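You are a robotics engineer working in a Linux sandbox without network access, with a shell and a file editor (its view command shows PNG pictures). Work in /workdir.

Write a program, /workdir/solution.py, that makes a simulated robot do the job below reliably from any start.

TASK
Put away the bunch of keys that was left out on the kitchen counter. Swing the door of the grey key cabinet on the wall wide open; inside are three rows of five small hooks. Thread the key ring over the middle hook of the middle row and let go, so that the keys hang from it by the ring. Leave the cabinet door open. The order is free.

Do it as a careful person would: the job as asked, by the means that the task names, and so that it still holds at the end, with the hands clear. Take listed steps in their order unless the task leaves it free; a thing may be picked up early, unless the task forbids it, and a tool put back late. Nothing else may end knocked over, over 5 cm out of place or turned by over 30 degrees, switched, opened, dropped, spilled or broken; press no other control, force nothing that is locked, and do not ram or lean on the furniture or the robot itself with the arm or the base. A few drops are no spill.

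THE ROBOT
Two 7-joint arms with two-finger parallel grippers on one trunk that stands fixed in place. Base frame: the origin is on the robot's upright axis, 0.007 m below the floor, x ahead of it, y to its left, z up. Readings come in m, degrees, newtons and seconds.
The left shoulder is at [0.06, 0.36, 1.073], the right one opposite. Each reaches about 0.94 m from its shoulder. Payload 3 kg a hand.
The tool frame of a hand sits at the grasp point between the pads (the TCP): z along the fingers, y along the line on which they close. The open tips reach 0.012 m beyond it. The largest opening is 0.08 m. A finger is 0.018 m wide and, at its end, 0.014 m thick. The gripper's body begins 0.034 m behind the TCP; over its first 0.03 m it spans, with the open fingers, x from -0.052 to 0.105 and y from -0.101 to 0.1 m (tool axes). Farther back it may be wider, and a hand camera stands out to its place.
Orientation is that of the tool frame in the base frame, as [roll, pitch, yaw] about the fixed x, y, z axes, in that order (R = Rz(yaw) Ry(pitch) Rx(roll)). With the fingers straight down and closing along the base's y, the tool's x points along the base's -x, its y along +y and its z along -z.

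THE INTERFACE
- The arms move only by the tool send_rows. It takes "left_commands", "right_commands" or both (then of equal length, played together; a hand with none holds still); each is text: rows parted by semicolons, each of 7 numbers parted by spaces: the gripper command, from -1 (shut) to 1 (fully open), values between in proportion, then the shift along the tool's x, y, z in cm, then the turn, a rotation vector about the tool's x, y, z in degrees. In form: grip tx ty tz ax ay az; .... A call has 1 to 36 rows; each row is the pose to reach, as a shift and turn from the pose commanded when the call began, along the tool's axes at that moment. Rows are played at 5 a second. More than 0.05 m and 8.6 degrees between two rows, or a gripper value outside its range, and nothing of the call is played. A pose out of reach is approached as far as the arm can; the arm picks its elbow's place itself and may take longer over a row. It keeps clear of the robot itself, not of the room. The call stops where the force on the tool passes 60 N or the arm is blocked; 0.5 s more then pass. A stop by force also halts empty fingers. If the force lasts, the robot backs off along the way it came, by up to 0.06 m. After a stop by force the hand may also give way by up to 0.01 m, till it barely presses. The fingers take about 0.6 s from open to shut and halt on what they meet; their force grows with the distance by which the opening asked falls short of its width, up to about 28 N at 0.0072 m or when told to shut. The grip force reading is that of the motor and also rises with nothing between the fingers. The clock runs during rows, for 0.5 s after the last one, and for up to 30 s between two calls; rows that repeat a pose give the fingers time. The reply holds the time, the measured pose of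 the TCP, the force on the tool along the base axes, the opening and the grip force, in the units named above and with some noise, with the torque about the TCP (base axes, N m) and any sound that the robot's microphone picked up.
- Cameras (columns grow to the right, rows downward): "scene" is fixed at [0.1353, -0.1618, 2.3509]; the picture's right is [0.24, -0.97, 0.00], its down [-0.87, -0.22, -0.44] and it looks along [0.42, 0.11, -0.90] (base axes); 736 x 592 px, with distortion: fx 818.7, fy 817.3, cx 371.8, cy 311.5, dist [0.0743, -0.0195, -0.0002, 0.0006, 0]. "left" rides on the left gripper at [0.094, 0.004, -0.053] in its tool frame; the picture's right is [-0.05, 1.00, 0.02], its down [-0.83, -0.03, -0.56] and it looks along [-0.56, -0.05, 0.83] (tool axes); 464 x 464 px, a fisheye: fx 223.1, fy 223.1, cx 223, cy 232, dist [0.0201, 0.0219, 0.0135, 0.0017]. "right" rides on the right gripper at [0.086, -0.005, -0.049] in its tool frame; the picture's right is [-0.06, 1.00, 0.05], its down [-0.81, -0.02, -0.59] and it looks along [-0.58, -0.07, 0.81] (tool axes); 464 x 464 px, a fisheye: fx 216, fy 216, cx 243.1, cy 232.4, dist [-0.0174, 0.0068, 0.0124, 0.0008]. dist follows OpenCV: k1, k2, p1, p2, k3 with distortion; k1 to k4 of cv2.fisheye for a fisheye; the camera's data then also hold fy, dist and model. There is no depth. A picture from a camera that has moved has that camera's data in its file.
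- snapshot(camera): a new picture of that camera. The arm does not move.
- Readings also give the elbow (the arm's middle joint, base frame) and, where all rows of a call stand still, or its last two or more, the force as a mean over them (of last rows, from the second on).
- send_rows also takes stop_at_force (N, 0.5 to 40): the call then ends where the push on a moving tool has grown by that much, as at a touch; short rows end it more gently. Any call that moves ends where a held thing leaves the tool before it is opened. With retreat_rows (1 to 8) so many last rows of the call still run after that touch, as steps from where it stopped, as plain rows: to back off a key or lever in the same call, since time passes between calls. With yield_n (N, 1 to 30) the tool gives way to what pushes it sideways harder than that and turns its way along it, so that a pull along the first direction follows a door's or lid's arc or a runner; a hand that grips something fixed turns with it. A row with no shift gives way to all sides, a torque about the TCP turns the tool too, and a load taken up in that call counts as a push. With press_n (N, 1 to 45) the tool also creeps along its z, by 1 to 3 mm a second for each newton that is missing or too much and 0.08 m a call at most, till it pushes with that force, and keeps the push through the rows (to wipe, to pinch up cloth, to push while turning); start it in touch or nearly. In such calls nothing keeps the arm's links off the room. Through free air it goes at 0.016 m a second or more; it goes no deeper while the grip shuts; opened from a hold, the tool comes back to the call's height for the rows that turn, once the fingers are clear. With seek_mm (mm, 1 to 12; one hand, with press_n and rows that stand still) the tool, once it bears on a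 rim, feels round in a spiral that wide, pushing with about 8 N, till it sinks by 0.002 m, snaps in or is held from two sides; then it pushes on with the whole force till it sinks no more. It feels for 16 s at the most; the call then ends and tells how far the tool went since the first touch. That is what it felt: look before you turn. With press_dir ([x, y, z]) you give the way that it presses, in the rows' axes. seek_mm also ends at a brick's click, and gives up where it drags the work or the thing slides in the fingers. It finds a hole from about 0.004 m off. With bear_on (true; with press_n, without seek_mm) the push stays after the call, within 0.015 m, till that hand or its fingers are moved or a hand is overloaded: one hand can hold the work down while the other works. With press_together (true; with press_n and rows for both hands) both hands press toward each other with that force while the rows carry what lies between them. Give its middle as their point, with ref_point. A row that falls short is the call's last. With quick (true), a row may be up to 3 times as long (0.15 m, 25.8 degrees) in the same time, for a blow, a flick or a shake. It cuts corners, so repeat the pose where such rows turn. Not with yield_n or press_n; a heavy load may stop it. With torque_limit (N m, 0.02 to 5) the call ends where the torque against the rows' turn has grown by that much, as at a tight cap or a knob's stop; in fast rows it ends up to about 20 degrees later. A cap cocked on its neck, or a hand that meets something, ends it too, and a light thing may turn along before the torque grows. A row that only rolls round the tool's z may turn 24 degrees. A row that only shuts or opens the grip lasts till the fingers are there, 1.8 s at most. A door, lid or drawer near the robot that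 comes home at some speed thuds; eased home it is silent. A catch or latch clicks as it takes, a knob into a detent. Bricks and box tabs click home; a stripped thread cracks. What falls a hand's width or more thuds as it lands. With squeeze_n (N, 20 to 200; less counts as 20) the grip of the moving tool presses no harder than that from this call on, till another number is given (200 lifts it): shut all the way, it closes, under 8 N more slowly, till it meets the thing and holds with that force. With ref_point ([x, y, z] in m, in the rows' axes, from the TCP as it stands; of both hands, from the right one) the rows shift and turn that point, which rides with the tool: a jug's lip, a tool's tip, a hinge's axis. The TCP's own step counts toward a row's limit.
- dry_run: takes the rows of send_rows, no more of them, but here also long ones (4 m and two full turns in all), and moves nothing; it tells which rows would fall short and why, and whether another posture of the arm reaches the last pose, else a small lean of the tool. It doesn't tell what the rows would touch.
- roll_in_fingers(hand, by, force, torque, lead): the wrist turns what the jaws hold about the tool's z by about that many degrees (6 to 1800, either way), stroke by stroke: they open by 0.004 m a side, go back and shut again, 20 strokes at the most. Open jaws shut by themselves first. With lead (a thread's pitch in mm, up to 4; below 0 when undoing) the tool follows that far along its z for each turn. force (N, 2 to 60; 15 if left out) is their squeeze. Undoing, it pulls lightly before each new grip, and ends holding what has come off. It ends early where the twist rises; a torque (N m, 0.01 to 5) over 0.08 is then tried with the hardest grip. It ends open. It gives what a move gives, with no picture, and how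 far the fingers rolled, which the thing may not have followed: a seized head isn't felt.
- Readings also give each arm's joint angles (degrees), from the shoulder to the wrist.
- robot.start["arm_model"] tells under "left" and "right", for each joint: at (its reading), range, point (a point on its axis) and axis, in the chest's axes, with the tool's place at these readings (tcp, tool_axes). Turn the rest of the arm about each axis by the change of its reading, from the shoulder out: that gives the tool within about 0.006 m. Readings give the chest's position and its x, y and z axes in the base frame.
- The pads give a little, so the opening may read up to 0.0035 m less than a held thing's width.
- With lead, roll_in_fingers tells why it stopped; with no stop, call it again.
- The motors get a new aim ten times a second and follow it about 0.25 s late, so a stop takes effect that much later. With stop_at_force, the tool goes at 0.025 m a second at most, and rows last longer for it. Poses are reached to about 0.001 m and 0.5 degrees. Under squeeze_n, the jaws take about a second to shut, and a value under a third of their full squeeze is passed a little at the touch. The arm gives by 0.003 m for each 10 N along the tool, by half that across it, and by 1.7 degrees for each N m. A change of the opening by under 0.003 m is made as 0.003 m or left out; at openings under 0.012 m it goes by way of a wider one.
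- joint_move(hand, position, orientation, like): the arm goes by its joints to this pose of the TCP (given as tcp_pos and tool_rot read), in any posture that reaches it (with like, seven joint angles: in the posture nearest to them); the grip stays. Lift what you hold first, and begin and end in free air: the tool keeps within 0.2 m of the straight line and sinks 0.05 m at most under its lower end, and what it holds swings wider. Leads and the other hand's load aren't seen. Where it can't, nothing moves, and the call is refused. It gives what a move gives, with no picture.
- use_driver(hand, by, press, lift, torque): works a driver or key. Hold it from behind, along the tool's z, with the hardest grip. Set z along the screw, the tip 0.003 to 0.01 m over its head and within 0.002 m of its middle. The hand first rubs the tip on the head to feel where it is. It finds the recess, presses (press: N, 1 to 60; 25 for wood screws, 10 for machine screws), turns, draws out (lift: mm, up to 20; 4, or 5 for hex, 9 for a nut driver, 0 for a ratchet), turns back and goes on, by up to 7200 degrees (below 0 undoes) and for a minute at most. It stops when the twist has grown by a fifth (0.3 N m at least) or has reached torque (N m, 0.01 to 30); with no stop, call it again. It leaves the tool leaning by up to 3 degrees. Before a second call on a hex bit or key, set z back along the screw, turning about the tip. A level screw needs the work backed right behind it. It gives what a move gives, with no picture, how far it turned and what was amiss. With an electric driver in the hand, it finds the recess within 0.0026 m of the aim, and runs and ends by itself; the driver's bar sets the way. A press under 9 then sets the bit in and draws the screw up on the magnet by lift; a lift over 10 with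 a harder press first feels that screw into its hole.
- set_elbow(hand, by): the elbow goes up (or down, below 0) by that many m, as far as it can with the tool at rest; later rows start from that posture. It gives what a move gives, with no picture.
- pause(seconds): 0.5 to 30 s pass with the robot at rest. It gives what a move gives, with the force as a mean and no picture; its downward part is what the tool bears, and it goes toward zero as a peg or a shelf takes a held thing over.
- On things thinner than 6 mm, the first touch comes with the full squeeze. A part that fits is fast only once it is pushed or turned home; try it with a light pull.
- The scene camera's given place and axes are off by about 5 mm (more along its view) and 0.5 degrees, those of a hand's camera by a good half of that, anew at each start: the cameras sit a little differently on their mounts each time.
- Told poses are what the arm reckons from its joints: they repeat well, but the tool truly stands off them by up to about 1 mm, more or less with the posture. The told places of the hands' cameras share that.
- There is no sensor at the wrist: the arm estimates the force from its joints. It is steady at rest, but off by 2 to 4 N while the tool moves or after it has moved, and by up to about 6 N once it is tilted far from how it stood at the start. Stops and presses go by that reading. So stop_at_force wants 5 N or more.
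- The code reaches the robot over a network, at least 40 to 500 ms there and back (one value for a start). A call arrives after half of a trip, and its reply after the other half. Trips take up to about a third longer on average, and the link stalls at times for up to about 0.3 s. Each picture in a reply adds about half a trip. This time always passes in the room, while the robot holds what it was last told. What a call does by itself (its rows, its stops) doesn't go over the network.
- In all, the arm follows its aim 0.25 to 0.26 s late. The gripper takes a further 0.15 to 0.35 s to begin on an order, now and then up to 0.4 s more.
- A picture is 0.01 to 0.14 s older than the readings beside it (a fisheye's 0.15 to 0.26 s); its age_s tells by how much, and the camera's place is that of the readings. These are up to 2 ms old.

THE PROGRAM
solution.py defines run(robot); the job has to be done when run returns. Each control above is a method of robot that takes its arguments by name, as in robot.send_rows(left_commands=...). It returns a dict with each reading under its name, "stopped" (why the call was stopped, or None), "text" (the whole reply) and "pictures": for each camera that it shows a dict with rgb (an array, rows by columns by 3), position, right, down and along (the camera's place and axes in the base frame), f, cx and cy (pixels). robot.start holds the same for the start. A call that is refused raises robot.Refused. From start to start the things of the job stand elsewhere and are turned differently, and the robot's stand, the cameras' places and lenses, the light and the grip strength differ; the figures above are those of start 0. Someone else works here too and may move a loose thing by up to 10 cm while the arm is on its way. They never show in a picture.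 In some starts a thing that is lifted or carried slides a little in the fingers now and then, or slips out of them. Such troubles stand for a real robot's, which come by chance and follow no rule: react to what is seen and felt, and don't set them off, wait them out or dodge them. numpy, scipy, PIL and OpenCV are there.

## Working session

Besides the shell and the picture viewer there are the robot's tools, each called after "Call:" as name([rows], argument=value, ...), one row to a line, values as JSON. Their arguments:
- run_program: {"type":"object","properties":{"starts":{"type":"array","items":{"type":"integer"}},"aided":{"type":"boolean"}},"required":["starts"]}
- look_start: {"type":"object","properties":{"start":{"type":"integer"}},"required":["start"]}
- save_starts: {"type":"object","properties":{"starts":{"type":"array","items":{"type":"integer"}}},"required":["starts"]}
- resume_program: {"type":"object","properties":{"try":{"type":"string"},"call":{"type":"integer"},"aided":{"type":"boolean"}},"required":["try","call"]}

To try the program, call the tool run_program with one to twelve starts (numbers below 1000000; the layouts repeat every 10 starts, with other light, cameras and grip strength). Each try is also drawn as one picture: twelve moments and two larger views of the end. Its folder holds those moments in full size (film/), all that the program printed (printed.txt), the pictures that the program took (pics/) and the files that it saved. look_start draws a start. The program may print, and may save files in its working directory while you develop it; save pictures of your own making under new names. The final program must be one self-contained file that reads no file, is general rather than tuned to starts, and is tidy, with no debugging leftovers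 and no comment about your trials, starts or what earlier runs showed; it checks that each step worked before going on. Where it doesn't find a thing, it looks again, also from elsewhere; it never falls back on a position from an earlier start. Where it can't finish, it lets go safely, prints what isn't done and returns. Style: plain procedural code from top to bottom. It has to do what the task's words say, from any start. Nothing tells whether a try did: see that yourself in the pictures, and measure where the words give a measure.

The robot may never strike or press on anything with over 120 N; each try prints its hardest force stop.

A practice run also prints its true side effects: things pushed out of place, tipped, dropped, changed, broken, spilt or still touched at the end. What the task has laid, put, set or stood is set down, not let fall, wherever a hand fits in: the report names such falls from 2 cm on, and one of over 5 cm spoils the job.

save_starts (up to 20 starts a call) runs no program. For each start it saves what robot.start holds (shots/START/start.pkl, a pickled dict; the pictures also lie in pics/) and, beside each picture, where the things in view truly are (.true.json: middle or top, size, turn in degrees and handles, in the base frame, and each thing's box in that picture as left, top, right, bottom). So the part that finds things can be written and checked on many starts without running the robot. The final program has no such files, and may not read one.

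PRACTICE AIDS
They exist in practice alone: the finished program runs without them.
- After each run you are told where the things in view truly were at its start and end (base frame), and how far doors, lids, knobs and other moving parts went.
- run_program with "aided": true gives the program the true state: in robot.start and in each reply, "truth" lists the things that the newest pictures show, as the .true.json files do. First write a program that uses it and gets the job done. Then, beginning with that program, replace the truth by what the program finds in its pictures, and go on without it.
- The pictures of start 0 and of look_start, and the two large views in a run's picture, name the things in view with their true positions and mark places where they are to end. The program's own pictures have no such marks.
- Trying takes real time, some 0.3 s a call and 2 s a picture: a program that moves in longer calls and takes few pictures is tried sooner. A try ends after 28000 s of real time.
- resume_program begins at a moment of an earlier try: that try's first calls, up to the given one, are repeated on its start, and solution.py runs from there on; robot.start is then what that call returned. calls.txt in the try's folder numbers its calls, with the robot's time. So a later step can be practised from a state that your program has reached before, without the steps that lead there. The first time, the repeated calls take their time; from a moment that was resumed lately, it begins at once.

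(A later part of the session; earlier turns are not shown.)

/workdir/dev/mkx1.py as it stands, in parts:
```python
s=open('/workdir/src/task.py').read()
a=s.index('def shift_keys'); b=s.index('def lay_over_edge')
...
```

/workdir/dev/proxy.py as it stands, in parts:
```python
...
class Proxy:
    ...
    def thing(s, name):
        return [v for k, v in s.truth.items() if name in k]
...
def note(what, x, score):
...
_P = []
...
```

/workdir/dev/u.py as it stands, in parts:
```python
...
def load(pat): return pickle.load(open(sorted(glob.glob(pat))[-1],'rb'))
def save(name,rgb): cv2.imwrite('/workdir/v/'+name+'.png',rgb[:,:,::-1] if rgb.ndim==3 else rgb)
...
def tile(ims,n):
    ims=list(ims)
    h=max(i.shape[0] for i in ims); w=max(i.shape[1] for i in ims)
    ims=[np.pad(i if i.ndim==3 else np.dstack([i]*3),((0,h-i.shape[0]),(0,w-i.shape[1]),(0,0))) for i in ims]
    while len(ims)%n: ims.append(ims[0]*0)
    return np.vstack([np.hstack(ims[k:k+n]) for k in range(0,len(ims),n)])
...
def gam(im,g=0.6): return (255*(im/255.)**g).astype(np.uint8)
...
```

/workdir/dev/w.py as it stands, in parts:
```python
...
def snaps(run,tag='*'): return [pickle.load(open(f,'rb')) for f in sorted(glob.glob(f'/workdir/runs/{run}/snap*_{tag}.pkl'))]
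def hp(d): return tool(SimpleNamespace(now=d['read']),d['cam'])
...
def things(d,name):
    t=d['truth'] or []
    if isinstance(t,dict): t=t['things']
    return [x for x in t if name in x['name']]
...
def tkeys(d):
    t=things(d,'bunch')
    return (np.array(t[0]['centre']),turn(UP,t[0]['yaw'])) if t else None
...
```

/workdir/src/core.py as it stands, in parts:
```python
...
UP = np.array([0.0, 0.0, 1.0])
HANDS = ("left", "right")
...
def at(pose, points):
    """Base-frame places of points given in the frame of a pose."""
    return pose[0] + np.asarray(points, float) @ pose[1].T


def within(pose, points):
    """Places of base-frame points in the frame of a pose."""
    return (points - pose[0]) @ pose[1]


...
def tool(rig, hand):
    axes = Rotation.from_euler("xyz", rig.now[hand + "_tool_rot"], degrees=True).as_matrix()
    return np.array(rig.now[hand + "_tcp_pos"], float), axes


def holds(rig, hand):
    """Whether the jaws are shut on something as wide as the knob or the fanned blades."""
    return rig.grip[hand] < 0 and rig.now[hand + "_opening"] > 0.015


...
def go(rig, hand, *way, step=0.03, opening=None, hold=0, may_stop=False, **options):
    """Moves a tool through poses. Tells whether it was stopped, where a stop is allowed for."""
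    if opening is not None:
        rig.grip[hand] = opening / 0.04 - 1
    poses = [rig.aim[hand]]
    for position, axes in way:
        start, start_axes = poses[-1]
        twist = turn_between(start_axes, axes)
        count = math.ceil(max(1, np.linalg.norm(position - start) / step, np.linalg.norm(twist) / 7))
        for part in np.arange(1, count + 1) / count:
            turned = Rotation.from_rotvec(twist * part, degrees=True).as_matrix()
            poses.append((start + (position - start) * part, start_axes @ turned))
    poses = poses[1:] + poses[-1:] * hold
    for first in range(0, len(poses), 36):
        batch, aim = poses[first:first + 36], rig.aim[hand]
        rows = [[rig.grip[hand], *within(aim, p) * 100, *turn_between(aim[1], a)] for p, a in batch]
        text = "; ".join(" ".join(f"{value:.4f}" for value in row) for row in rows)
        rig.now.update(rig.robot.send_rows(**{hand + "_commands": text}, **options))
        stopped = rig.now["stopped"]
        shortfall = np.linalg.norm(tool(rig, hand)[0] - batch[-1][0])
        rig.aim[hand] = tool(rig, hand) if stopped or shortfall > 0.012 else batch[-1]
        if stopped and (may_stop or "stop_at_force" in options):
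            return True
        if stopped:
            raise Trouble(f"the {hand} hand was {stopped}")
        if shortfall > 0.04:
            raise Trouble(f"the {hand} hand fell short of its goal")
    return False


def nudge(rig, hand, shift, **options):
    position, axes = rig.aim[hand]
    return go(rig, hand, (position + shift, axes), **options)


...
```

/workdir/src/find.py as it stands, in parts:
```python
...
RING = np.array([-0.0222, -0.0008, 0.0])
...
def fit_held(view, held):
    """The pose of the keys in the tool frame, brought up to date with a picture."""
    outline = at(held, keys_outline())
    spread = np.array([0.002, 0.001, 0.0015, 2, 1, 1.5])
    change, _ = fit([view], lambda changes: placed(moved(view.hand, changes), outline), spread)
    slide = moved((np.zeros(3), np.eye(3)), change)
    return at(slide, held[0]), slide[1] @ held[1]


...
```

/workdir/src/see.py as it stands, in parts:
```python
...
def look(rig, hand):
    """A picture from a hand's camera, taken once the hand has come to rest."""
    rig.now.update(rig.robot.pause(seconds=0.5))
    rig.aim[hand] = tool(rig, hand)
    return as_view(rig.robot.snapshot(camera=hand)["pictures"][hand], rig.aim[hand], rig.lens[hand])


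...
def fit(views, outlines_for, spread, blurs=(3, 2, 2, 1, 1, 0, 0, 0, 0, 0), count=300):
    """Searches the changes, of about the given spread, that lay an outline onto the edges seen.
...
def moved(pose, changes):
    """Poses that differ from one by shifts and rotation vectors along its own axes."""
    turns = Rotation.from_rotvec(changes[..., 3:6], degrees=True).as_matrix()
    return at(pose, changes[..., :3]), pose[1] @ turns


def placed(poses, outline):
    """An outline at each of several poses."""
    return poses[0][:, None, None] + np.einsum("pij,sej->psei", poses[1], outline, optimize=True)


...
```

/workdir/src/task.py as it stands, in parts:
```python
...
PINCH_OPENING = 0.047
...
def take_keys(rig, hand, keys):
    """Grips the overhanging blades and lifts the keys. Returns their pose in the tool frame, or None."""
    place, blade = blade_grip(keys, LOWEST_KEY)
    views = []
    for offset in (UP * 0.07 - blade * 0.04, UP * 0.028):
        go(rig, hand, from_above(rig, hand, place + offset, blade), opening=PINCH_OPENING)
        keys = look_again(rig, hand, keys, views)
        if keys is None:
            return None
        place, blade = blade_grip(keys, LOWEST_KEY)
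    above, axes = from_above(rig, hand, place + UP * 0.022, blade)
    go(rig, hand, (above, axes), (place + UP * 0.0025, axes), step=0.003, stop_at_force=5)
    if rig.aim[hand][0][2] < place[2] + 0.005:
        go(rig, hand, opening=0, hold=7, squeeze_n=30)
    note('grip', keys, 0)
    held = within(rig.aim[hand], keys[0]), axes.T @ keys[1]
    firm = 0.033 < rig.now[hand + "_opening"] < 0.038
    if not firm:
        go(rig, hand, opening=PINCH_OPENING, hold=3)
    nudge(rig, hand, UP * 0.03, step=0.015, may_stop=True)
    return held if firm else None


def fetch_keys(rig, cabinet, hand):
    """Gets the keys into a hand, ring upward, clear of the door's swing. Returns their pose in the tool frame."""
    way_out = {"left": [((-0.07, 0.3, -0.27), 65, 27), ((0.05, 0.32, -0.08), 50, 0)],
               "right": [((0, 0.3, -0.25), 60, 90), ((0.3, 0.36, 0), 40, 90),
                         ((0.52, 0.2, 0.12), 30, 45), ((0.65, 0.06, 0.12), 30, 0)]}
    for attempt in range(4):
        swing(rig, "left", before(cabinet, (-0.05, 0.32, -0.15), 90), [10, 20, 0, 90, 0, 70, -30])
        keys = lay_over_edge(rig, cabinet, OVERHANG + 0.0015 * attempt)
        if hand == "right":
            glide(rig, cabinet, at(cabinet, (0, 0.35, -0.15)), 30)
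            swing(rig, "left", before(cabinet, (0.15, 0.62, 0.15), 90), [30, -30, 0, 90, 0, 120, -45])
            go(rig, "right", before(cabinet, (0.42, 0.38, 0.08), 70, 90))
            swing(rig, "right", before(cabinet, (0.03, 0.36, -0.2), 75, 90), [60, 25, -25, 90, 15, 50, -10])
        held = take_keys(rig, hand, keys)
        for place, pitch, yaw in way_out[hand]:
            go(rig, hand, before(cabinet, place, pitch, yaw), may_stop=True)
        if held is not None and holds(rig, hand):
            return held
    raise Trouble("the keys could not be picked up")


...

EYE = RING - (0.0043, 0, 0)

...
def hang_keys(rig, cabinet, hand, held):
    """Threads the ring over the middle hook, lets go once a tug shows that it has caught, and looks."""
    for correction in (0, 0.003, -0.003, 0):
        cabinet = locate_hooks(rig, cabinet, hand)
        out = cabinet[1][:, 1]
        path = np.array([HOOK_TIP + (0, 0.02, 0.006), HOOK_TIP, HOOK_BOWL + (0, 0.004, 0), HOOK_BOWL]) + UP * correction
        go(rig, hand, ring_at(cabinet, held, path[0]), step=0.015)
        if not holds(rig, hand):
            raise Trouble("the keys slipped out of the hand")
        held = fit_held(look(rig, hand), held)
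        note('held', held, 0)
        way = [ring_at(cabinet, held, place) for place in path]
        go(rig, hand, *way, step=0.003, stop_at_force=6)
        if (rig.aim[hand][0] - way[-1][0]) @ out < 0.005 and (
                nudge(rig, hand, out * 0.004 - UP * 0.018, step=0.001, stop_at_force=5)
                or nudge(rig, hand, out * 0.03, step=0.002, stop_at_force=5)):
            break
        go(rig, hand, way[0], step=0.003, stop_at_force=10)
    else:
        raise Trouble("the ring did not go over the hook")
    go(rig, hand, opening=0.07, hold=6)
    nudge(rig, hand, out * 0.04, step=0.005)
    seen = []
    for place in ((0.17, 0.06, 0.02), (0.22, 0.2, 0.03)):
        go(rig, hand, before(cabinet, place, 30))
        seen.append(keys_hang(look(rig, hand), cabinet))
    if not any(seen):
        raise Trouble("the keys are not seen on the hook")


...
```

```bash
cd /workdir && python - <<'E'
s=open('/workdir/src/task.py').read()
a=s.index("    if rig.aim[hand][0][2] < place[2] + 0.005:"); b=s.index("def fetch_keys")
s=s[:a]+'''    start = rig.aim[hand][0]
    if start[2] < place[2] + 0.005:
        go(rig, hand, opening=0, hold=7, squeeze_n=30)
    note('grip', keys, 0)
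    if holds(rig, hand):
        lifted = start + UP * 0.009
        go(rig, hand, (lifted, axes), (lifted - blade * 0.025 + UP * 0.008, axes), step=0.006, may_stop=True)
        held, score = fit_held(look(rig, hand), (within((start, axes), keys[0]), axes.T @ keys[1]))
        note('held', held, score)
        if score > 0.3 and 0.032 < rig.now[hand + "_opening"] < 0.038:
            return held
        nudge(rig, hand, -UP * 0.009, step=0.002, stop_at_force=5)
    go(rig, hand, opening=PINCH_OPENING, hold=4)
    return None


'''+s[b:]
s=s.replace('''        held = take_keys(rig, hand, keys)
''','''        held = take_keys(rig, hand, keys)
        nudge(rig, hand, UP * 0.03, step=0.012, may_stop=True)
''').replace("EYE = RING - (0.0043, 0, 0)","EYE = RING - (0.0025, 0, 0)").replace('''        held = fit_held(look(rig, hand), held)
        note('held', held, 0)''','''        held, score = fit_held(look(rig, hand), held)
        note('held', held, score)''')
open('/workdir/src/task.py','w').write(s)
s=open('/workdir/src/find.py').read()
s=s.replace("brought up to date with a picture.","brought up to date with a picture; and its score.").replace("    change, _ = fit([view], lambda changes: placed(moved(view.hand","    change, score = fit([view], lambda changes: placed(moved(view.hand").replace("    return at(slide, held[0]), slide[1] @ held[1]","    return (at(slide, held[0]), slide[1] @ held[1]), score").replace("[0.002, 0.001, 0.0015, 2, 1, 1.5]","[0.003, 0.001, 0.0008, 2, 1, 1.5]")
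open('/workdir/src/find.py','w').write(s)
E
cat > dev/sm.py <<'E'
import sys,glob,re,numpy as np
for r in sorted(glob.glob('/workdir/runs/'+sys.argv[1]+'*')):
    L=open(r+'/log.txt').read().splitlines(); out=[]; worst={}; prev=None; err=0
    for l in L:
        if l.startswith('#'):
            w=l.split(); k=w[1]
            if k=='peek': continue
            if k in('keys','plaque','door','cabinet','hang','lens'): worst[k]=min(worst.get(k,9),float(w[2]))
            if 'TILT' in l: out.append(l[l.index('TILT'):])
            if k=='over': out.append('ov%.0f/%.0f'%(float(w[3])*1000,float(w[4])))
            if k in('pinch','grip'): out.append('%s%.1f'%(k[0].upper(),float(w[4])*1000))
            if k=='held': out.append('held'+w[2]+(l[l.index('err')+4:] if 'err' in l else w[3][:w[3].index(']')+1]))
            if k=='angle': out.append('A%.0f(%s)'%(float(w[3]),w[2]))
            continue
        m=re.search(r' p (\[.*?\])',l)
        if not m: continue
        p=np.array(eval(m.group(1)))
        if 'left the tool' in l: out.append('LOST@%s:%s'%(l.split()[0],l.split()[2].split('/')[-1]))
        elif 'stopped' in l and 'hang_keys' in l: out.append('tug%.1f'%((prev[2]-p[2])*1000))
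        elif 'stopped' in l and not l.split()[2].endswith('shift_keys'): out.append('STOP@%s:%s'%(l.split()[0],l.split()[2].split('/')[-1]))
        prev=p
    print(r.split('start')[1],' '.join(out),'|',' '.join('%s%.2f'%(k[0],v) for k,v in worst.items()))
E
dev/mk
```

```text
871 solution.py
```

Call:
run_program(starts=[20,21,23,25,27,28,6,7,13,14], aided=true)

```text
start 20: the program ran to its end; ended at 165 s after 88 calls; force stops 0; side effects: house keys on the floor; picture: runs/027_start20/film.png
truly, at the start (base frame, m): key cabinet door middle [0.709, -0.146, 1.307], turned to 18.2 degrees (shut 0.0, open 105.0); bunch of keys middle [0.748, 0.167, 0.945], turned 134.0 degrees
truly, at the end (base frame, m): key cabinet door middle [0.755, 0.048, 1.307], turned to 101.6 degrees (shut 0.0, open 105.0); bunch of keys middle [0.756, -0.209, 0.182], turned 49.0 degrees; middle third key hook top [0.772, -0.218, 1.316], turned -136.0 degrees
truly, parts that move: key cabinet door turns from 0 (shut) to 105 (open) degrees: 18.2 at the start, 18.2 to 101.6 on the way, 101.6 at the end; microwave door turns from 0 (shut) to 100 (open) degrees: 0 at the start, 0 to 0 on the way, 0 at the end; microwave time dial turns from 0 (shut) to 330 (open) degrees: -0 at the start, -0 to -0 on the way, -0 at the end; microwave stop button slides from 0 (shut) to 2 (open) mm: -0 at the start, -0 to -0 on the way, -0 at the end; coffee machine switch turns from -7 (shut) to 7 (open) degrees: -7 at the start, -7 to -7 on the way, -7 at the end; microwave start button slides from 0 (shut) to 2 (open) mm: -0 at the start, -0 to -0 on the way, -0 at the end; microwave turntable turns from 0 (shut) to 90 (open) degrees: 0 at the start, 0 to 0 on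 the way, 0 at the end; right counter cupboard door turns from 0 (shut) to 94 (open) degrees: 0 at the start, 0 to 0 on the way, 0 at the end
Stopping: the right hand was stopped in row 9 (right hand): the held thing left the tool; the commanded pose is now the measured one.
Not done: the keys do not hang on the middle hook.
cpu 17

start 21: the program ran to its end; ended at 176 s after 101 calls; force stops 0; side effects: none; picture: runs/027_start21/film.png
truly, at the start (base frame, m): key cabinet door middle [0.707, -0.155, 1.297], turned to 0.0 degrees (shut 0.0, open 105.0); bunch of keys middle [0.669, 0.251, 0.935], turned 150.0 degrees
truly, at the end (base frame, m): key cabinet door middle [0.723, 0.078, 1.297], turned to 102.3 degrees (shut 0.0, open 105.0); bunch of keys middle [0.744, -0.191, 1.275], turned 76.0 degrees; middle third key hook top [0.742, -0.189, 1.306], turned -136.0 degrees
truly, parts that move: key cabinet door turns from 0 (shut) to 105 (open) degrees: 0 at the start, 0 to 102.3 on the way, 102.3 at the end; microwave door turns from 0 (shut) to 100 (open) degrees: 0 at the start, 0 to 0 on the way, 0 at the end; microwave time dial turns from 0 (shut) to 330 (open) degrees: -0 at the start, -0 to -0 on the way, -0 at the end; microwave stop button slides from 0 (shut) to 2 (open) mm: -0 at the start, -0 to -0 on the way, -0 at the end; coffee machine switch turns from -7 (shut) to 7 (open) degrees: -7 at the start, -7 to -7 on the way, -7 at the end; microwave start button slides from 0 (shut) to 2 (open) mm: -0 at the start, -0 to -0 on the way, -0 at the end; microwave turntable turns from 0 (shut) to 90 (open) degrees: 0 at the start, 0 to 0 on the way, 0 at the end; right counter cupboard door turns from 0 (shut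) to 94 (open) degrees: 0 at the start, 0 to 0 on the way, 0 at the end
cpu 20

start 23: the program ran to its end; ended at 150 s after 85 calls; force stops 0; side effects: none; picture: runs/027_start23/film.png
truly, at the start (base frame, m): key cabinet door middle [0.699, -0.066, 1.294], turned to 19.4 degrees (shut 0.0, open 105.0); bunch of keys middle [0.659, 0.288, 0.931], turned -64.0 degrees; middle third key hook top [0.772, -0.132, 1.303], turned -129.0 degrees
truly, at the end (base frame, m): key cabinet door middle [0.721, 0.13, 1.294], turned to 101.6 degrees (shut 0.0, open 105.0); bunch of keys middle [0.773, -0.133, 1.271], turned 110.0 degrees; middle third key hook top [0.772, -0.132, 1.303], turned -129.0 degrees
truly, parts that move: key cabinet door turns from 0 (shut) to 105 (open) degrees: 19.4 at the start, 19.4 to 101.6 on the way, 101.6 at the end; microwave door turns from 0 (shut) to 100 (open) degrees: 0 at the start, 0 to 0 on the way, 0 at the end; coffee machine switch turns from -7 (shut) to 7 (open) degrees: -7 at the start, -7 to -7 on the way, -7 at the end; microwave start button slides from 0 (shut) to 2 (open) mm: -0 at the start, -0 to -0 on the way, -0 at the end; microwave turntable turns from 0 (shut) to 90 (open) degrees: 0 at the start, 0 to 0 on the way, 0 at the end; microwave time dial turns from 0 (shut) to 330 (open) degrees: -0 at the start, -0 to -0 on the way, -0 at the end; microwave stop button slides from 0 (shut) to 2 (open) mm: -0 at the start, -0 to -0 on the way, -0 at the end; right counter cupboard door turns from 0 (shut) to 94 (open) degrees: 0 at the start, 0 to 0 on the way, 0 at the end
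cpu 16

start 25: the program ran to its end; ended at 153 s after 85 calls; force stops 0; side effects: none; picture: runs/027_start25/film.png
truly, at the start (base frame, m): key cabinet door middle [0.683, -0.109, 1.306], turned to 15.3 degrees (shut 0.0, open 105.0); bunch of keys middle [0.724, 0.248, 0.944], turned -34.0 degrees
truly, at the end (base frame, m): key cabinet door middle [0.734, 0.091, 1.306], turned to 101.9 degrees (shut 0.0, open 105.0); bunch of keys middle [0.74, -0.178, 1.284], turned 112.0 degrees; middle third key hook top [0.739, -0.177, 1.315], turned -139.0 degrees
truly, parts that move: key cabinet door turns from 0 (shut) to 105 (open) degrees: 15.3 at the start, 15.3 to 101.9 on the way, 101.9 at the end; microwave door turns from 0 (shut) to 100 (open) degrees: 0 at the start, 0 to 0 on the way, 0 at the end; microwave time dial turns from 0 (shut) to 330 (open) degrees: -0 at the start, -0 to -0 on the way, -0 at the end; microwave stop button slides from 0 (shut) to 2 (open) mm: -0 at the start, -0 to -0 on the way, -0 at the end; coffee machine switch turns from -7 (shut) to 7 (open) degrees: -7 at the start, -7 to -7 on the way, -7 at the end; microwave start button slides from 0 (shut) to 2 (open) mm: -0 at the start, -0 to -0 on the way, -0 at the end; microwave turntable turns from 0 (shut) to 90 (open) degrees: 0 at the start, 0 to 0 on the way, 0 at the end; right counter cupboard door turns from 0 (shut) to 94 (open) degrees: 0 at the start, 0 to 0 on the way, 0 at the end
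cpu 16

start 27: the program ran to its end; ended at 175 s after 101 calls; force stops 0; side effects: none; picture: runs/027_start27/film.png
truly, at the start (base frame, m): key cabinet door middle [0.695, -0.189, 1.305], turned to 0.0 degrees (shut 0.0, open 105.0); bunch of keys middle [0.767, 0.076, 0.943], turned 134.0 degrees; middle third key hook top [0.73, -0.222, 1.314], turned -134.0 degrees
truly, at the end (base frame, m): key cabinet door middle [0.704, 0.044, 1.305], turned to 101.7 degrees (shut 0.0, open 105.0); bunch of keys middle [0.733, -0.225, 1.283], turned 1.0 degrees; middle third key hook top [0.73, -0.222, 1.314], turned -134.0 degrees
truly, parts that move: key cabinet door turns from 0 (shut) to 105 (open) degrees: 0 at the start, 0 to 101.7 on the way, 101.7 at the end; microwave door turns from 0 (shut) to 100 (open) degrees: 0 at the start, 0 to 0 on the way, 0 at the end; microwave time dial turns from 0 (shut) to 330 (open) degrees: -0 at the start, -0 to -0 on the way, -0 at the end; microwave stop button slides from 0 (shut) to 2 (open) mm: -0 at the start, -0 to -0 on the way, -0 at the end; microwave start button slides from 0 (shut) to 2 (open) mm: -0 at the start, -0 to -0 on the way, -0 at the end; coffee machine switch turns from -7 (shut) to 7 (open) degrees: -7 at the start, -7 to -7 on the way, -7 at the end; microwave turntable turns from 0 (shut) to 90 (open) degrees: 0 at the start, 0 to 0 on the way, 0 at the end; right counter cupboard door turns from 0 (shut) to 94 (open) degrees: 0 at the start, 0 to 0 on the way, 0 at the end
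cpu 20

start 28: the program ran to its end; ended at 273 s after 152 calls; force stops 0; side effects: none; picture: runs/027_start28/film.png
truly, at the start (base frame, m): key cabinet door middle [0.627, 0.384, 1.307], turned to 18.4 degrees (shut 0.0, open 105.0); bunch of keys middle [0.534, 0.64, 0.945], turned -174.0 degrees
truly, at the end (base frame, m): key cabinet door middle [0.526, 0.556, 1.307], turned to 101.6 degrees (shut 0.0, open 105.0); bunch of keys middle [0.723, 0.376, 1.285], turned 145.0 degrees; middle third key hook top [0.722, 0.376, 1.316], turned -92.0 degrees
truly, parts that move: key cabinet door turns from 0 (shut) to 105 (open) degrees: 18.4 at the start, 18.4 to 101.6 on the way, 101.6 at the end; microwave door turns from 0 (shut) to 100 (open) degrees: 0 at the start, 0 to 0 on the way, 0 at the end; microwave time dial turns from 0 (shut) to 330 (open) degrees: -0 at the start, -0 to -0 on the way, -0 at the end; microwave stop button slides from 0 (shut) to 2 (open) mm: -0 at the start, -0 to -0 on the way, -0 at the end; microwave start button slides from 0 (shut) to 2 (open) mm: -0 at the start, -0 to -0 on the way, -0 at the end; microwave turntable turns from 0 (shut) to 90 (open) degrees: 0 at the start, 0 to 0 on the way, 0 at the end; coffee machine switch turns from -7 (shut) to 7 (open) degrees: -7 at the start, -7 to -7 on the way, -7 at the end; right counter cupboard door turns from 0 (shut) to 94 (open) degrees: 0 at the start, 0 to 0 on the way, 0 at the end
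cpu 33

start 6: the program ran to its end; ended at 236 s after 117 calls; force stops 0; side effects: none; picture: runs/027_start6/film.png
truly, at the start (base frame, m): key cabinet door middle [0.662, -0.12, 1.291], turned to 16.6 degrees (shut 0.0, open 105.0); bunch of keys middle [0.696, 0.243, 0.928], turned 130.0 degrees; middle third key hook top [0.72, -0.19, 1.299], turned -138.0 degrees
truly, at the end (base frame, m): key cabinet door middle [0.712, 0.076, 1.291], turned to 101.5 degrees (shut 0.0, open 105.0); bunch of keys middle [0.721, -0.192, 1.268], turned 94.0 degrees; middle third key hook top [0.72, -0.19, 1.299], turned -138.0 degrees
truly, parts that move: key cabinet door turns from 0 (shut) to 105 (open) degrees: 16.6 at the start, 16.6 to 101.5 on the way, 101.5 at the end; microwave door turns from 0 (shut) to 100 (open) degrees: 0 at the start, 0 to 0 on the way, 0 at the end; microwave time dial turns from 0 (shut) to 330 (open) degrees: -0 at the start, -0 to -0 on the way, -0 at the end; microwave stop button slides from 0 (shut) to 2 (open) mm: -0 at the start, -0 to -0 on the way, -0 at the end; microwave start button slides from 0 (shut) to 2 (open) mm: -0 at the start, -0 to -0 on the way, -0 at the end; coffee machine switch turns from -7 (shut) to 7 (open) degrees: -7 at the start, -7 to -7 on the way, -7 at the end; microwave turntable turns from 0 (shut) to 90 (open) degrees: 0 at the start, 0 to 0 on the way, 0 at the end; right counter cupboard door turns from 0 (shut) to 94 (open) degrees: 0 at the start, 0 to 0 on the way, 0 at the end
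cpu 23

start 7: the program ran to its end; ended at 205 s after 101 calls; force stops 0; side effects: none; picture: runs/027_start7/film.png
truly, at the start (base frame, m): key cabinet door middle [0.695, -0.189, 1.305], turned to 0.0 degrees (shut 0.0, open 105.0); bunch of keys middle [0.767, 0.076, 0.943], turned 134.0 degrees; middle third key hook top [0.73, -0.222, 1.314], turned -134.0 degrees
truly, at the end (base frame, m): key cabinet door middle [0.706, 0.045, 1.305], turned to 102.7 degrees (shut 0.0, open 105.0); bunch of keys middle [0.731, -0.224, 1.284], turned -142.0 degrees; middle third key hook top [0.73, -0.222, 1.314], turned -134.0 degrees
truly, parts that move: key cabinet door turns from 0 (shut) to 105 (open) degrees: 0 at the start, 0 to 102.7 on the way, 102.7 at the end; microwave door turns from 0 (shut) to 100 (open) degrees: 0 at the start, 0 to 0 on the way, 0 at the end; microwave time dial turns from 0 (shut) to 330 (open) degrees: -0 at the start, -0 to -0 on the way, -0 at the end; microwave stop button slides from 0 (shut) to 2 (open) mm: -0 at the start, -0 to -0 on the way, -0 at the end; microwave start button slides from 0 (shut) to 2 (open) mm: -0 at the start, -0 to -0 on the way, -0 at the end; coffee machine switch turns from -7 (shut) to 7 (open) degrees: -7 at the start, -7 to -7 on the way, -7 at the end; microwave turntable turns from 0 (shut) to 90 (open) degrees: 0 at the start, 0 to 0 on the way, 0 at the end; right counter cupboard door turns from 0 (shut) to 94 (open) degrees: 0 at the start, 0 to 0 on the way, 0 at the end
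cpu 19

start 13: the program ran to its end; ended at 134 s after 73 calls; force stops 0; side effects: house keys on the floor; picture: runs/027_start13/film.png
truly, at the start (base frame, m): key cabinet door middle [0.699, -0.066, 1.294], turned to 19.4 degrees (shut 0.0, open 105.0); bunch of keys middle [0.659, 0.288, 0.931], turned -64.0 degrees
truly, at the end (base frame, m): key cabinet door middle [0.721, 0.13, 1.294], turned to 101.7 degrees (shut 0.0, open 105.0); middle third key hook top [0.772, -0.132, 1.303], turned -129.0 degrees; microwave time dial middle [0.954, 0.197, 1.061], turned to -0.0 degrees (shut 0.0, open 330.0)
truly, parts that move: key cabinet door turns from 0 (shut) to 105 (open) degrees: 19.4 at the start, 19.4 to 101.7 on the way, 101.7 at the end; microwave door turns from 0 (shut) to 100 (open) degrees: 0 at the start, 0 to 0 on the way, 0 at the end; microwave stop button slides from 0 (shut) to 2 (open) mm: -0 at the start, -0 to -0 on the way, -0 at the end; coffee machine switch turns from -7 (shut) to 7 (open) degrees: -7 at the start, -7 to -7 on the way, -7 at the end; microwave start button slides from 0 (shut) to 2 (open) mm: -0 at the start, -0 to -0 on the way, -0 at the end; microwave turntable turns from 0 (shut) to 90 (open) degrees: 0 at the start, 0 to 0 on the way, 0 at the end; microwave time dial turns from 0 (shut) to 330 (open) degrees: -0 at the start, -0 to -0 on the way, -0 at the end; right counter cupboard door turns from 0 (shut) to 94 (open) degrees: 0 at the start, 0 to 0 on the way, 0 at the end
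Stopping: the keys slipped out of the hand.
Not done: the keys do not hang on the middle hook.
cpu 15

start 14: the program ran to its end; ended at 190 s after 110 calls; force stops 0; side effects: none; picture: runs/027_start14/film.png
truly, at the start (base frame, m): key cabinet door middle [0.696, -0.281, 1.306], turned to 0.0 degrees (shut 0.0, open 105.0); bunch of keys middle [0.724, 0.113, 0.944], turned 124.0 degrees; middle third key hook top [0.727, -0.318, 1.315], turned -141.0 degrees
truly, at the end (base frame, m): key cabinet door middle [0.735, -0.051, 1.306], turned to 102.1 degrees (shut 0.0, open 105.0); bunch of keys middle [0.728, -0.321, 1.284], turned 50.0 degrees; middle third key hook top [0.727, -0.318, 1.315], turned -141.0 degrees
truly, parts that move: key cabinet door turns from 0 (shut) to 105 (open) degrees: 0 at the start, 0 to 102.1 on the way, 102.1 at the end; microwave door turns from 0 (shut) to 100 (open) degrees: 0 at the start, 0 to 0 on the way, 0 at the end; microwave time dial turns from 0 (shut) to 330 (open) degrees: -0 at the start, -0 to -0 on the way, -0 at the end; microwave stop button slides from 0 (shut) to 2 (open) mm: -0 at the start, -0 to -0 on the way, -0 at the end; coffee machine switch turns from -7 (shut) to 7 (open) degrees: -7 at the start, -7 to -7 on the way, -7 at the end; microwave start button slides from 0 (shut) to 2 (open) mm: -0 at the start, -0 to -0 on the way, -0 at the end; microwave turntable turns from 0 (shut) to 90 (open) degrees: 0 at the start, 0 to 0 on the way, 0 at the end; right counter cupboard door turns from 0 (shut) to 94 (open) degrees: 0 at the start, 0 to 0 on the way, 0 at the end
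cpu 19
```

```bash
cd /workdir && python dev/sm.py 027
```

```text
13 ov-24/54 P35.6 ov16/2 G35.6 held0.46[-2.0,0.4,0.4] LOST@58:fetch_keys A101(0.52) | l1.04 d0.55 k0.49 p0.83 c0.78
14 ov-55/-136 P34.8 ov-23/-77 P35.6 ov14/3 G35.4 held0.34[1.0,-0.8,-0.1] A101(0.56) held0.53[1.0,-0.6,0.7] tug3.7 | l1.04 d0.63 k0.39 p0.62 c0.72 h0.58
20 ov-40/-112 P35.0 ov-12/-57 P35.8 ov14/2 G35.7 held0.41[-1.9,-0.1,0.2] A101(0.64) LOST@88:right | l0.94 d0.68 k0.45 p0.81
21 ov-44/-107 P35.2 ov-17/-64 P35.7 ov14/1 G35.7 held0.39[-1.1,-0.9,1.0] A102(0.62) held0.65[-1.6,-1.4,1.0] tug2.3 | l1.05 d0.57 k0.47 p0.82 c0.59 h0.50
23 ov-24/54 P35.7 ov12/2 G35.3 held0.40[0.5,-0.6,-0.2] A101(0.65) held0.58[-3.2,0.3,2.0] tug0.5 | l1.06 d0.73 k0.47 p0.84 c0.64 h0.60
25 ov-37/75 P35.6 ov14/1 G35.4 held0.33[-0.1,0.4,-1.1] A101(0.60) held0.57[-0.7,0.4,0.3] tug2.4 | l0.97 d0.64 k0.48 p0.68 c0.67 h0.54
27 ov-50/-128 P34.8 ov-17/-70 P35.6 ov15/4 G35.4 held0.37[-1.5,0.1,1.7] A101(0.61) held0.60[-4.3,0.4,2.3] tug1.2 | l1.03 d0.59 k0.36 p0.52 c0.67 h0.57
28 ov-52/-122 P35.1 ov-21/-74 P35.8 ov14/2 G35.4 LOST@69:take_keys held0.22[-7.4,-5.8,-14.6] STOP@72:take_keys ov12/1 P35.6 ov15/1 G35.4 held0.38[-1.0,0.4,0.5] A102(0.59) held0.58[1.9,-0.1,0.2] tug7.3 tug5.4 | l1.00 d0.56 k0.42 p0.04 c0.71 h0.62
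6 ov-47/-124 P34.9 ov-17/-66 P35.6 LOST@52:shift_keys ov-17/-65 P35.6 ov14/2 G35.5 held0.35[-3.7,-0.9,0.8] A102(0.56) held0.55[-0.6,-0.1,0.6] tug3.0 | l0.96 d0.58 k0.41 p0.67 c0.58 h0.55
7 ov-51/-128 P34.9 ov-19/-71 P35.7 ov14/2 G35.5 held0.38[1.1,-0.0,0.3] A102(0.56) held0.59[-3.1,0.3,0.7] tug2.6 | l1.09 d0.60 k0.39 p0.69 c0.68 h0.52
```

```bash
cd /workdir && f(){ grep -v ' snap ' runs/$1/log.txt | grep -E "$2" | sed 's/send_rows//; s/q \[[^]]*\]//; s/fetch_keys.//; s/; the comm.*//' | cut -c1-200; }; f 027_start13 '^(5[0-9]|60) |held'; echo; f 027_start20 ' right t|held'; echo; f 027_start28 '^(6[5-9]|7[0-5]|1[34][0-9]) |held|plaque'; grep -E '^ *(57|58|59)\b' runs/027_start13/calls.txt | cut -c1-900
```

```text
51  take_keys left t 95.2 p [0.6127, 0.2686, 0.9331] F [0.1, 0.1, -0.5] o 0.0464 0.0  
52  take_keys left t 98.1 p [0.6127, 0.2687, 0.9332] F [0.1, 0.0, -0.7] o 0.0356 27.5  
53  take_keys left t 100.3 p [0.633, 0.283, 0.9506] F [0.9, 0.5, -0.8] o 0.0356 27.9  
# held 0.46 [-26.6,3.4,2.5][-179.    1.  -31.] o 0.0356 err [-2.0,0.4,0.4]
56  left t 103.2 p [0.6327, 0.2828, 0.9807] F [-0.1, 0.0, -1.4] o 0.0356 27.0  
57  left t 105.6 p [0.632, 0.2625, 1.0248] F [-0.3, -0.1, -2.4] o 0.0352 25.9  
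58  left t 106.9 p [0.5849, 0.2201, 1.1223] F [-1.7, 0.0, -0.6] o 0.0304 0.0  stopped in row 5 (left hand): the held thing left the tool
59  push_wide_open left t 111.2 p [0.5145, -0.1554, 1.2339] F [-2.8, 2.2, -0.2] o 0.0 0.1  
60  push_wide_open left t 118.1 p [0.6239, 0.0879, 1.234] F [-1.7, -0.1, 0.6] o 0.0 0.1  

1  find_cabinet/tune_camera right t 2.6 p [0.2202, -0.3597, 1.4498] F [1.5, 0.3, 1.4] o 0.08 0.0  
50  right t 90.0 p [0.2706, -0.0879, 1.3843] F [1.9, 0.8, -2.0] o 0.08 0.0  
51 joint_move right t 92.8 p [0.5686, 0.1649, 1.1036] F [1.9, 0.0, -2.3] o 0.08 0.0  
52  take_keys right t 95.0 p [0.7342, 0.1722, 1.015] F [0.5, 1.8, -1.9] o 0.047 0.0  
55  take_keys right t 97.6 p [0.703, 0.1478, 0.9724] F [1.4, 0.4, 1.3] o 0.047 0.1  
58  take_keys right t 102.0 p [0.7039, 0.148, 0.9464] F [2.3, -1.0, 0.2] o 0.047 0.0  
59  take_keys right t 104.5 p [0.704, 0.1479, 0.9464] F [2.3, -1.1, 0.1] o 0.0357 27.7  
60  take_keys right t 106.2 p [0.7118, 0.1547, 0.9586] F [0.8, -0.7, -0.4] o 0.0357 28.3  
# held 0.41 [-25.5,2.6,5.4][177.   7. -29.] o 0.0357 err [-1.9,-0.1,0.2]
63  right t 109.1 p [0.7099, 0.1533, 0.9781] F [0.9, 0.7, -2.2] o 0.0357 27.9  
64  right t 110.9 p [0.6292, 0.1399, 1.044] F [2.6, -0.2, -2.3] o 0.0357 27.9  
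65  right t 114.3 p [0.3694, -0.0211, 1.2926] F [0.8, 0.2, -4.0] o 0.035 26.2  
66  right t 117.0 p [0.3182, -0.289, 1.4137] F [-0.6, -1.0, -4.5] o 0.0346 24.5  
67  right t 119.1 p [0.3198, -0.4793, 1.4139] F [1.1, 0.1, -1.5] o 0.0346 25.2  
88   right t 164.8 p [0.465, -0.2954, 1.38] F [1.8, -1.0, -2.8] o 0.0 21.8  stopped in row 9 (right hand): the held thing left the tool

# plaque 0.78 [-0.8,0.1,0.1] -1
# plaque 0.68 [-0.2,-0.0,-0.5] 0
# plaque 0.74 [-2.9,-1.6,1.7] 1
67  take_keys left t 124.5 p [0.5319, 0.586, 0.9469] F [0.9, 0.4, -0.9] o 0.0466 0.0  
68  take_keys left t 127.4 p [0.5319, 0.586, 0.947] F [0.8, 0.4, -0.8] o 0.0354 30.4  
69  take_keys left t 128.7 p [0.5308, 0.595, 0.9598] F [0.2, -0.4, -1.0] o 0.0277 0.0  stopped in row 4 (left hand): the held thing left the tool
# held 0.22 [-26.7,0.9,-0.1][-180.   -2.  -29.] o 0.0000 err [-7.4,-5.8,-14.6]
72  take_keys left t 131.9 p [0.531, 0.5952, 0.958] F [0.3, -0.6, 1.0] o 0.0 21.7  stopped in row 4 (left hand): the force on the tool changed by as much as was asked
73  take_keys left t 134.1 p [0.5309, 0.5951, 0.9578] F [0.2, -0.6, 1.3] o 0.0468 0.0  
74  left t 135.3 p [0.53, 0.5948, 0.9878] F [0.5, -0.3, 0.1] o 0.0468 0.0  
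75  left t 138.6 p [0.3766, 0.6071, 1.037] F [1.6, 0.4, 0.4] o 0.0468 0.0  
# plaque 0.04 [-53.8,-186.2,23.5] -61
# plaque 0.69 [-2.8,-1.1,1.4] 0
# plaque 0.66 [-3.5,-1.7,1.9] 0
# held 0.38 [-26.2,2.6,3.3][179.  -0. -30.] o 0.0354 err [-1.0,0.4,0.5]
131  hang_keys/locate_hooks left t 242.7 p [0.4973, 0.3324, 1.3383] F [-0.2, 0.8, -0.9] o 0.0351 27.5  
134  hang_keys/locate_hooks left t 245.9 p [0.6281, 0.3786, 1.3681] F [-0.9, 0.4, -1.1] o 0.0351 27.4  
137  hang_keys/locate_hooks left t 248.7 p [0.6372, 0.3291, 1.3082] F [0.1, 1.1, -0.6] o 0.0351 27.9  
140  hang_keys left t 253.0 p [0.6619, 0.3625, 1.2896] F [0.4, -0.4, -0.7] o 0.0351 27.9  
# held 0.58 [-18.5,1.6,2.2][-178.    1.  -28.] o 0.0351 err [1.9,-0.1,0.2]
143  hang_keys left t 258.9 p [0.6984, 0.3625, 1.2823] F [-0.5, 0.6, -0.6] o 0.0353 27.5  stopped in row 16 (left hand): the force on the tool changed by as much as was asked
144  hang_keys left t 261.6 p [0.6966, 0.3624, 1.2769] F [-0.4, 0.9, 0.4] o 0.0353 27.7  stopped in row 10 (left hand): the force on the tool changed by as much as was asked
145  hang_keys left t 263.9 p [0.6966, 0.3624, 1.277] F [-0.3, 0.6, 0.5] o 0.0703 0.0  
146  hang_keys left t 266.4 p [0.6572, 0.3643, 1.277] F [1.1, 1.2, -0.1] o 0.0703 0.0  
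147  hang_keys left t 267.6 p [0.6081, 0.3611, 1.3271] F [1.5, 1.0, -1.5] o 0.0703 0.0  
57 105.6 s send_rows
58 106.9 s send_rows
59 111.2 s send_rows
```

```bash
cd /workdir && cat > dev/inhand.py <<'E'
exec(open('/workdir/dev/w.py').read())
for run in sorted(glob.glob('/workdir/runs/'+sys.argv[1]+'*')):
    run=run.split('/')[-1]; out=[]; last=None
    for d in snaps(run):
        h=d['cam']; o=d['read'].get(h+'_opening',0); k=tkeys(d)
        if 0.02<o<0.04 and k is not None:
            p=within(hp(d),k[0])*1000; pitch=math.degrees(math.asin(-hp(d)[1][2,2])); t=things(d,'bunch')[0].get('tilt',0)+pitch-90
            if last is None or np.abs(p-last[0]).max()>1.4 or abs(t-last[1])>2.5: out.append('%.0fs %s t%.0f o%.1f'%(d['read']['time'],p.round(1),t,o*1000)); last=p,t
    print(run,' | '.join(out))
E
python dev/inhand.py '02[67]'; grep -h 'left the tool' runs/0*/log.txt /dev/null -H | sed 's/send_rows//; s/q \[[^]]*\]//; s/F \[[^]]*\]//; s/: the held.*//; s/.log.txt//' | cut -c6-170; python -c "
import pickle; m=pickle.load(open('/workdir/shots/0/start.pkl','rb'))['arm_model']; print(m['left']['range'], m['right']['range'])"; cat dev/ik.py
```

```text
026_start4 48s [-24.8  -4.1   9.3] t1 o35.0 | 83s [-23.7   1.3   8.3] t-0 o35.5 | 202s [-23.7   2.2   1.6] t-0 o35.1
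026_start6 76s [-24.9  -2.9   9.3] t0 o35.1 | 112s [-24.7   2.6   9.4] t-0 o35.6 | 117s [-25.3   2.1  10.2] t3 o35.6 | 211s [-25.5   2.4   3.1] t-0 o35.5 | 216s [-20.8   2.4   1.9] t-0 o35.3
026_start9 45s [-24.6  -2.6   8.8] t-0 o34.7 | 76s [-24.9   2.8   8. ] t-0 o35.5 | 180s [-23.6   2.4   7.8] t-11 o35.5
027_start13 101s [-24.6   3.    2.1] t-0 o35.6
027_start14 104s [-24.9   3.4   2.4] t-0 o35.4 | 164s [-20.4   1.8   1.5] t0 o35.1
027_start20 107s [-23.7   2.7   5.2] t-8 o35.7
027_start21 125s [-26.9   3.7   2.4] t-0 o35.7 | 146s [-23.2   3.3   3.3] t-1 o35.4
027_start23 98s [-24.8   3.2   2.9] t-0 o35.3 | 119s [-21.1   2.2   2.4] t-0 o35.3
027_start25 101s [-25.9   2.2   3.9] t-0 o35.4
027_start27 127s [-23.1   2.3   2.4] t3 o35.2 | 147s [-20.7   1.6   2.4] t0 o35.2
027_start28 220s [-25.2   2.2   2.8] t-1 o35.4 | 241s [-20.4   1.4   2.7] t-0 o35.1
027_start6 176s [-20.9   2.4   2.6] t3 o35.3 | 199s [-20.5   2.1   1.8] t-0 o35.3
027_start7 146s [-25.6   3.3   3.1] t-0 o35.5 | 169s [-20.4   2.9   2.9] t0 o35.1
022_start7:32  fetch left t 63.7 p [0.7391, 0.1121, 0.9543]  o 0.047 0.2  stopped in row 8 (left hand)
026_start6:75  fetch_keys/take_keys left t 150.9 p [0.6568, 0.2102, 0.9604]  o 0.022 0.0  stopped in row 3 (left hand)
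027_start13:58  fetch_keys left t 106.9 p [0.5849, 0.2201, 1.1223]  o 0.0304 0.0  stopped in row 5 (left hand)
027_start20:88   right t 164.8 p [0.465, -0.2954, 1.38]  o 0.0 21.8  stopped in row 9 (right hand)
027_start28:69  fetch_keys/take_keys left t 128.7 p [0.5308, 0.595, 0.9598]  o 0.0277 0.0  stopped in row 4 (left hand)
027_start6:52  fetch_keys/lay_over_edge/shift_keys left t 109.6 p [0.6605, 0.2422, 0.9403]  o 0.0241 0.1  stopped in row 4 (left hand)
[[-164.0, 164.0], [-99.0, 99.0], [-164.0, 164.0], [6.0, 174.0], [-164.0, 164.0], [-33.0, 179.0], [-209.0, 119.0]] [[-164.0, 164.0], [-99.0, 99.0], [-164.0, 164.0], [6.0, 174.0], [-164.0, 164.0], [-33.0, 179.0], [-209.0, 119.0]]
def chain(model, q):
    """Joint places, tool place and tool axes (chest frame) of an arm at joint angles q."""
    R, t, places = np.eye(3), np.zeros(3), []
    for angle, at, point, axis in zip(q, model['at'], np.array(model['point']), model['axis']):
        places.append(R @ point + t)
        Q = turn(axis, angle - at)
        R, t = R @ Q, R @ (point - Q @ point) + t
    return np.array(places), R @ model['tcp'] + t, R @ np.array(model['tool_axes']).T

def postures(model, p, R, swing=0):
    low, high = (np.array(model['range']) + [6, -6]).T
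    def miss(q):
        _, at, axes = chain(model, q)
        return np.r_[(at - p) * 1000, Rot.from_matrix(axes @ R.T).as_rotvec(degrees=True) * 4, (q[2]-swing) * 0.02]
    reach = p - model['point'][0]
    first = math.degrees(math.atan2(reach[1], reach[0])) * model['axis'][0][2]
    out = []
    for twist in (0, -80, 80):
        for roll in (-150, -45, 60):
            r = least_squares(miss, [first, 20, 0, 90, twist, 45, roll], bounds=(low, high), max_nfev=40)
            if np.linalg.norm(r.fun[:6]) < 1 and not any(abs(r.x - o).max() < 5 for o in out): out.append(r.x)
    return out
```

```bash
cd /workdir && cat > dev/x2.py <<'E'


def show(rig, hand, tag):
    P = _P[0]; P.snapshot(camera=hand); T = tool(rig, hand); k = P.thing('bunch')[0]
    print(tag, '%.0fs' % rig.now['time'], 'o', rig.now[hand + '_opening'], (within(T, np.array(k['centre'])) * 1000).round(1), k.get('tilt'))
def run(robot):
    rig = SimpleNamespace(robot=robot, now=dict(robot.start), aim={}, grip={'left': 1, 'right': -1}, lens={})
    for h in HANDS: rig.aim[h] = tool(rig, h)
    show(rig, 'right', 'a')
    for i in range(8):
        nudge(rig, 'right', np.array([0.016, 0.02, -0.004]), may_stop=True); show(rig, 'right', i)
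E
dev/mk dev/x2.py
```

```text
882 solution.py
```

Call:
resume_program(try="027_start20", call=87, aided=true)

```text
start 20: the program ran to its end; ended at 171 s after 17 calls; force stops 0; side effects: house keys on the floor; picture: runs/028_start20/film.png
truly, at the start (base frame, m): key cabinet door middle [0.709, -0.146, 1.307], turned to 18.2 degrees (shut 0.0, open 105.0); bunch of keys middle [0.748, 0.167, 0.945], turned 134.0 degrees
truly, at the end (base frame, m): key cabinet door middle [0.755, 0.048, 1.307], turned to 101.6 degrees (shut 0.0, open 105.0); bunch of keys middle [-0.041, -0.652, 0.011], turned 98.0 degrees; middle third key hook top [0.772, -0.218, 1.316], turned -136.0 degrees
truly, parts that move: key cabinet door turns from 0 (shut) to 105 (open) degrees: 18.2 at the start, 18.2 to 101.6 on the way, 101.6 at the end; microwave door turns from 0 (shut) to 100 (open) degrees: 0 at the start, 0 to 0 on the way, 0 at the end; microwave time dial turns from 0 (shut) to 330 (open) degrees: -0 at the start, -0 to -0 on the way, -0 at the end; microwave stop button slides from 0 (shut) to 2 (open) mm: -0 at the start, -0 to -0 on the way, -0 at the end; coffee machine switch turns from -7 (shut) to 7 (open) degrees: -7 at the start, -7 to -7 on the way, -7 at the end; microwave start button slides from 0 (shut) to 2 (open) mm: -0 at the start, -0 to -0 on the way, -0 at the end; microwave turntable turns from 0 (shut) to 90 (open) degrees: 0 at the start, 0 to 0 on the way, 0 at the end; right counter cupboard door turns from 0 (shut) to 94 (open) degrees: 0 at the start, 0 to 0 on the way, 0 at the end
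a 162s o 0.0344 [-23.1   3.5  10.2] 49
0 164s o 0.0344 [-23.1   3.1  11.3] 49
1 165s o 0.0344 [-22.6   3.8  10.6] 49
2 166s o 0.0344 [-22.7   3.1  11. ] 49
3 167s o 0.0344 [-22.5   3.2  10.5] 49
4 168s o 0.0344 [-22.6   3.5  10.6] 49
5 169s o 0.0258 [1031.2  -12.1  666.8] 56
6 170s o 0.0 [1239.3 -559.9  601. ] 7
7 171s o 0.0 [1234.2 -585.7  601.6] 0
cpu 0
```

```bash
cd /workdir && cat > /tmp/a.py <<'E'
exec(open('/workdir/dev/w.py').read())
r=sorted(glob.glob('/workdir/runs/*'))[-1].split('/')[-1]
save('t',tile([cv2.resize(gam(d['pic']['rgb'])[260:400,140:350],None,fx=2.3,fy=2.3,interpolation=cv2.INTER_CUBIC) for d in snaps(r,'show')],3))
E
python /tmp/a.py
```

```text
(no output)
```

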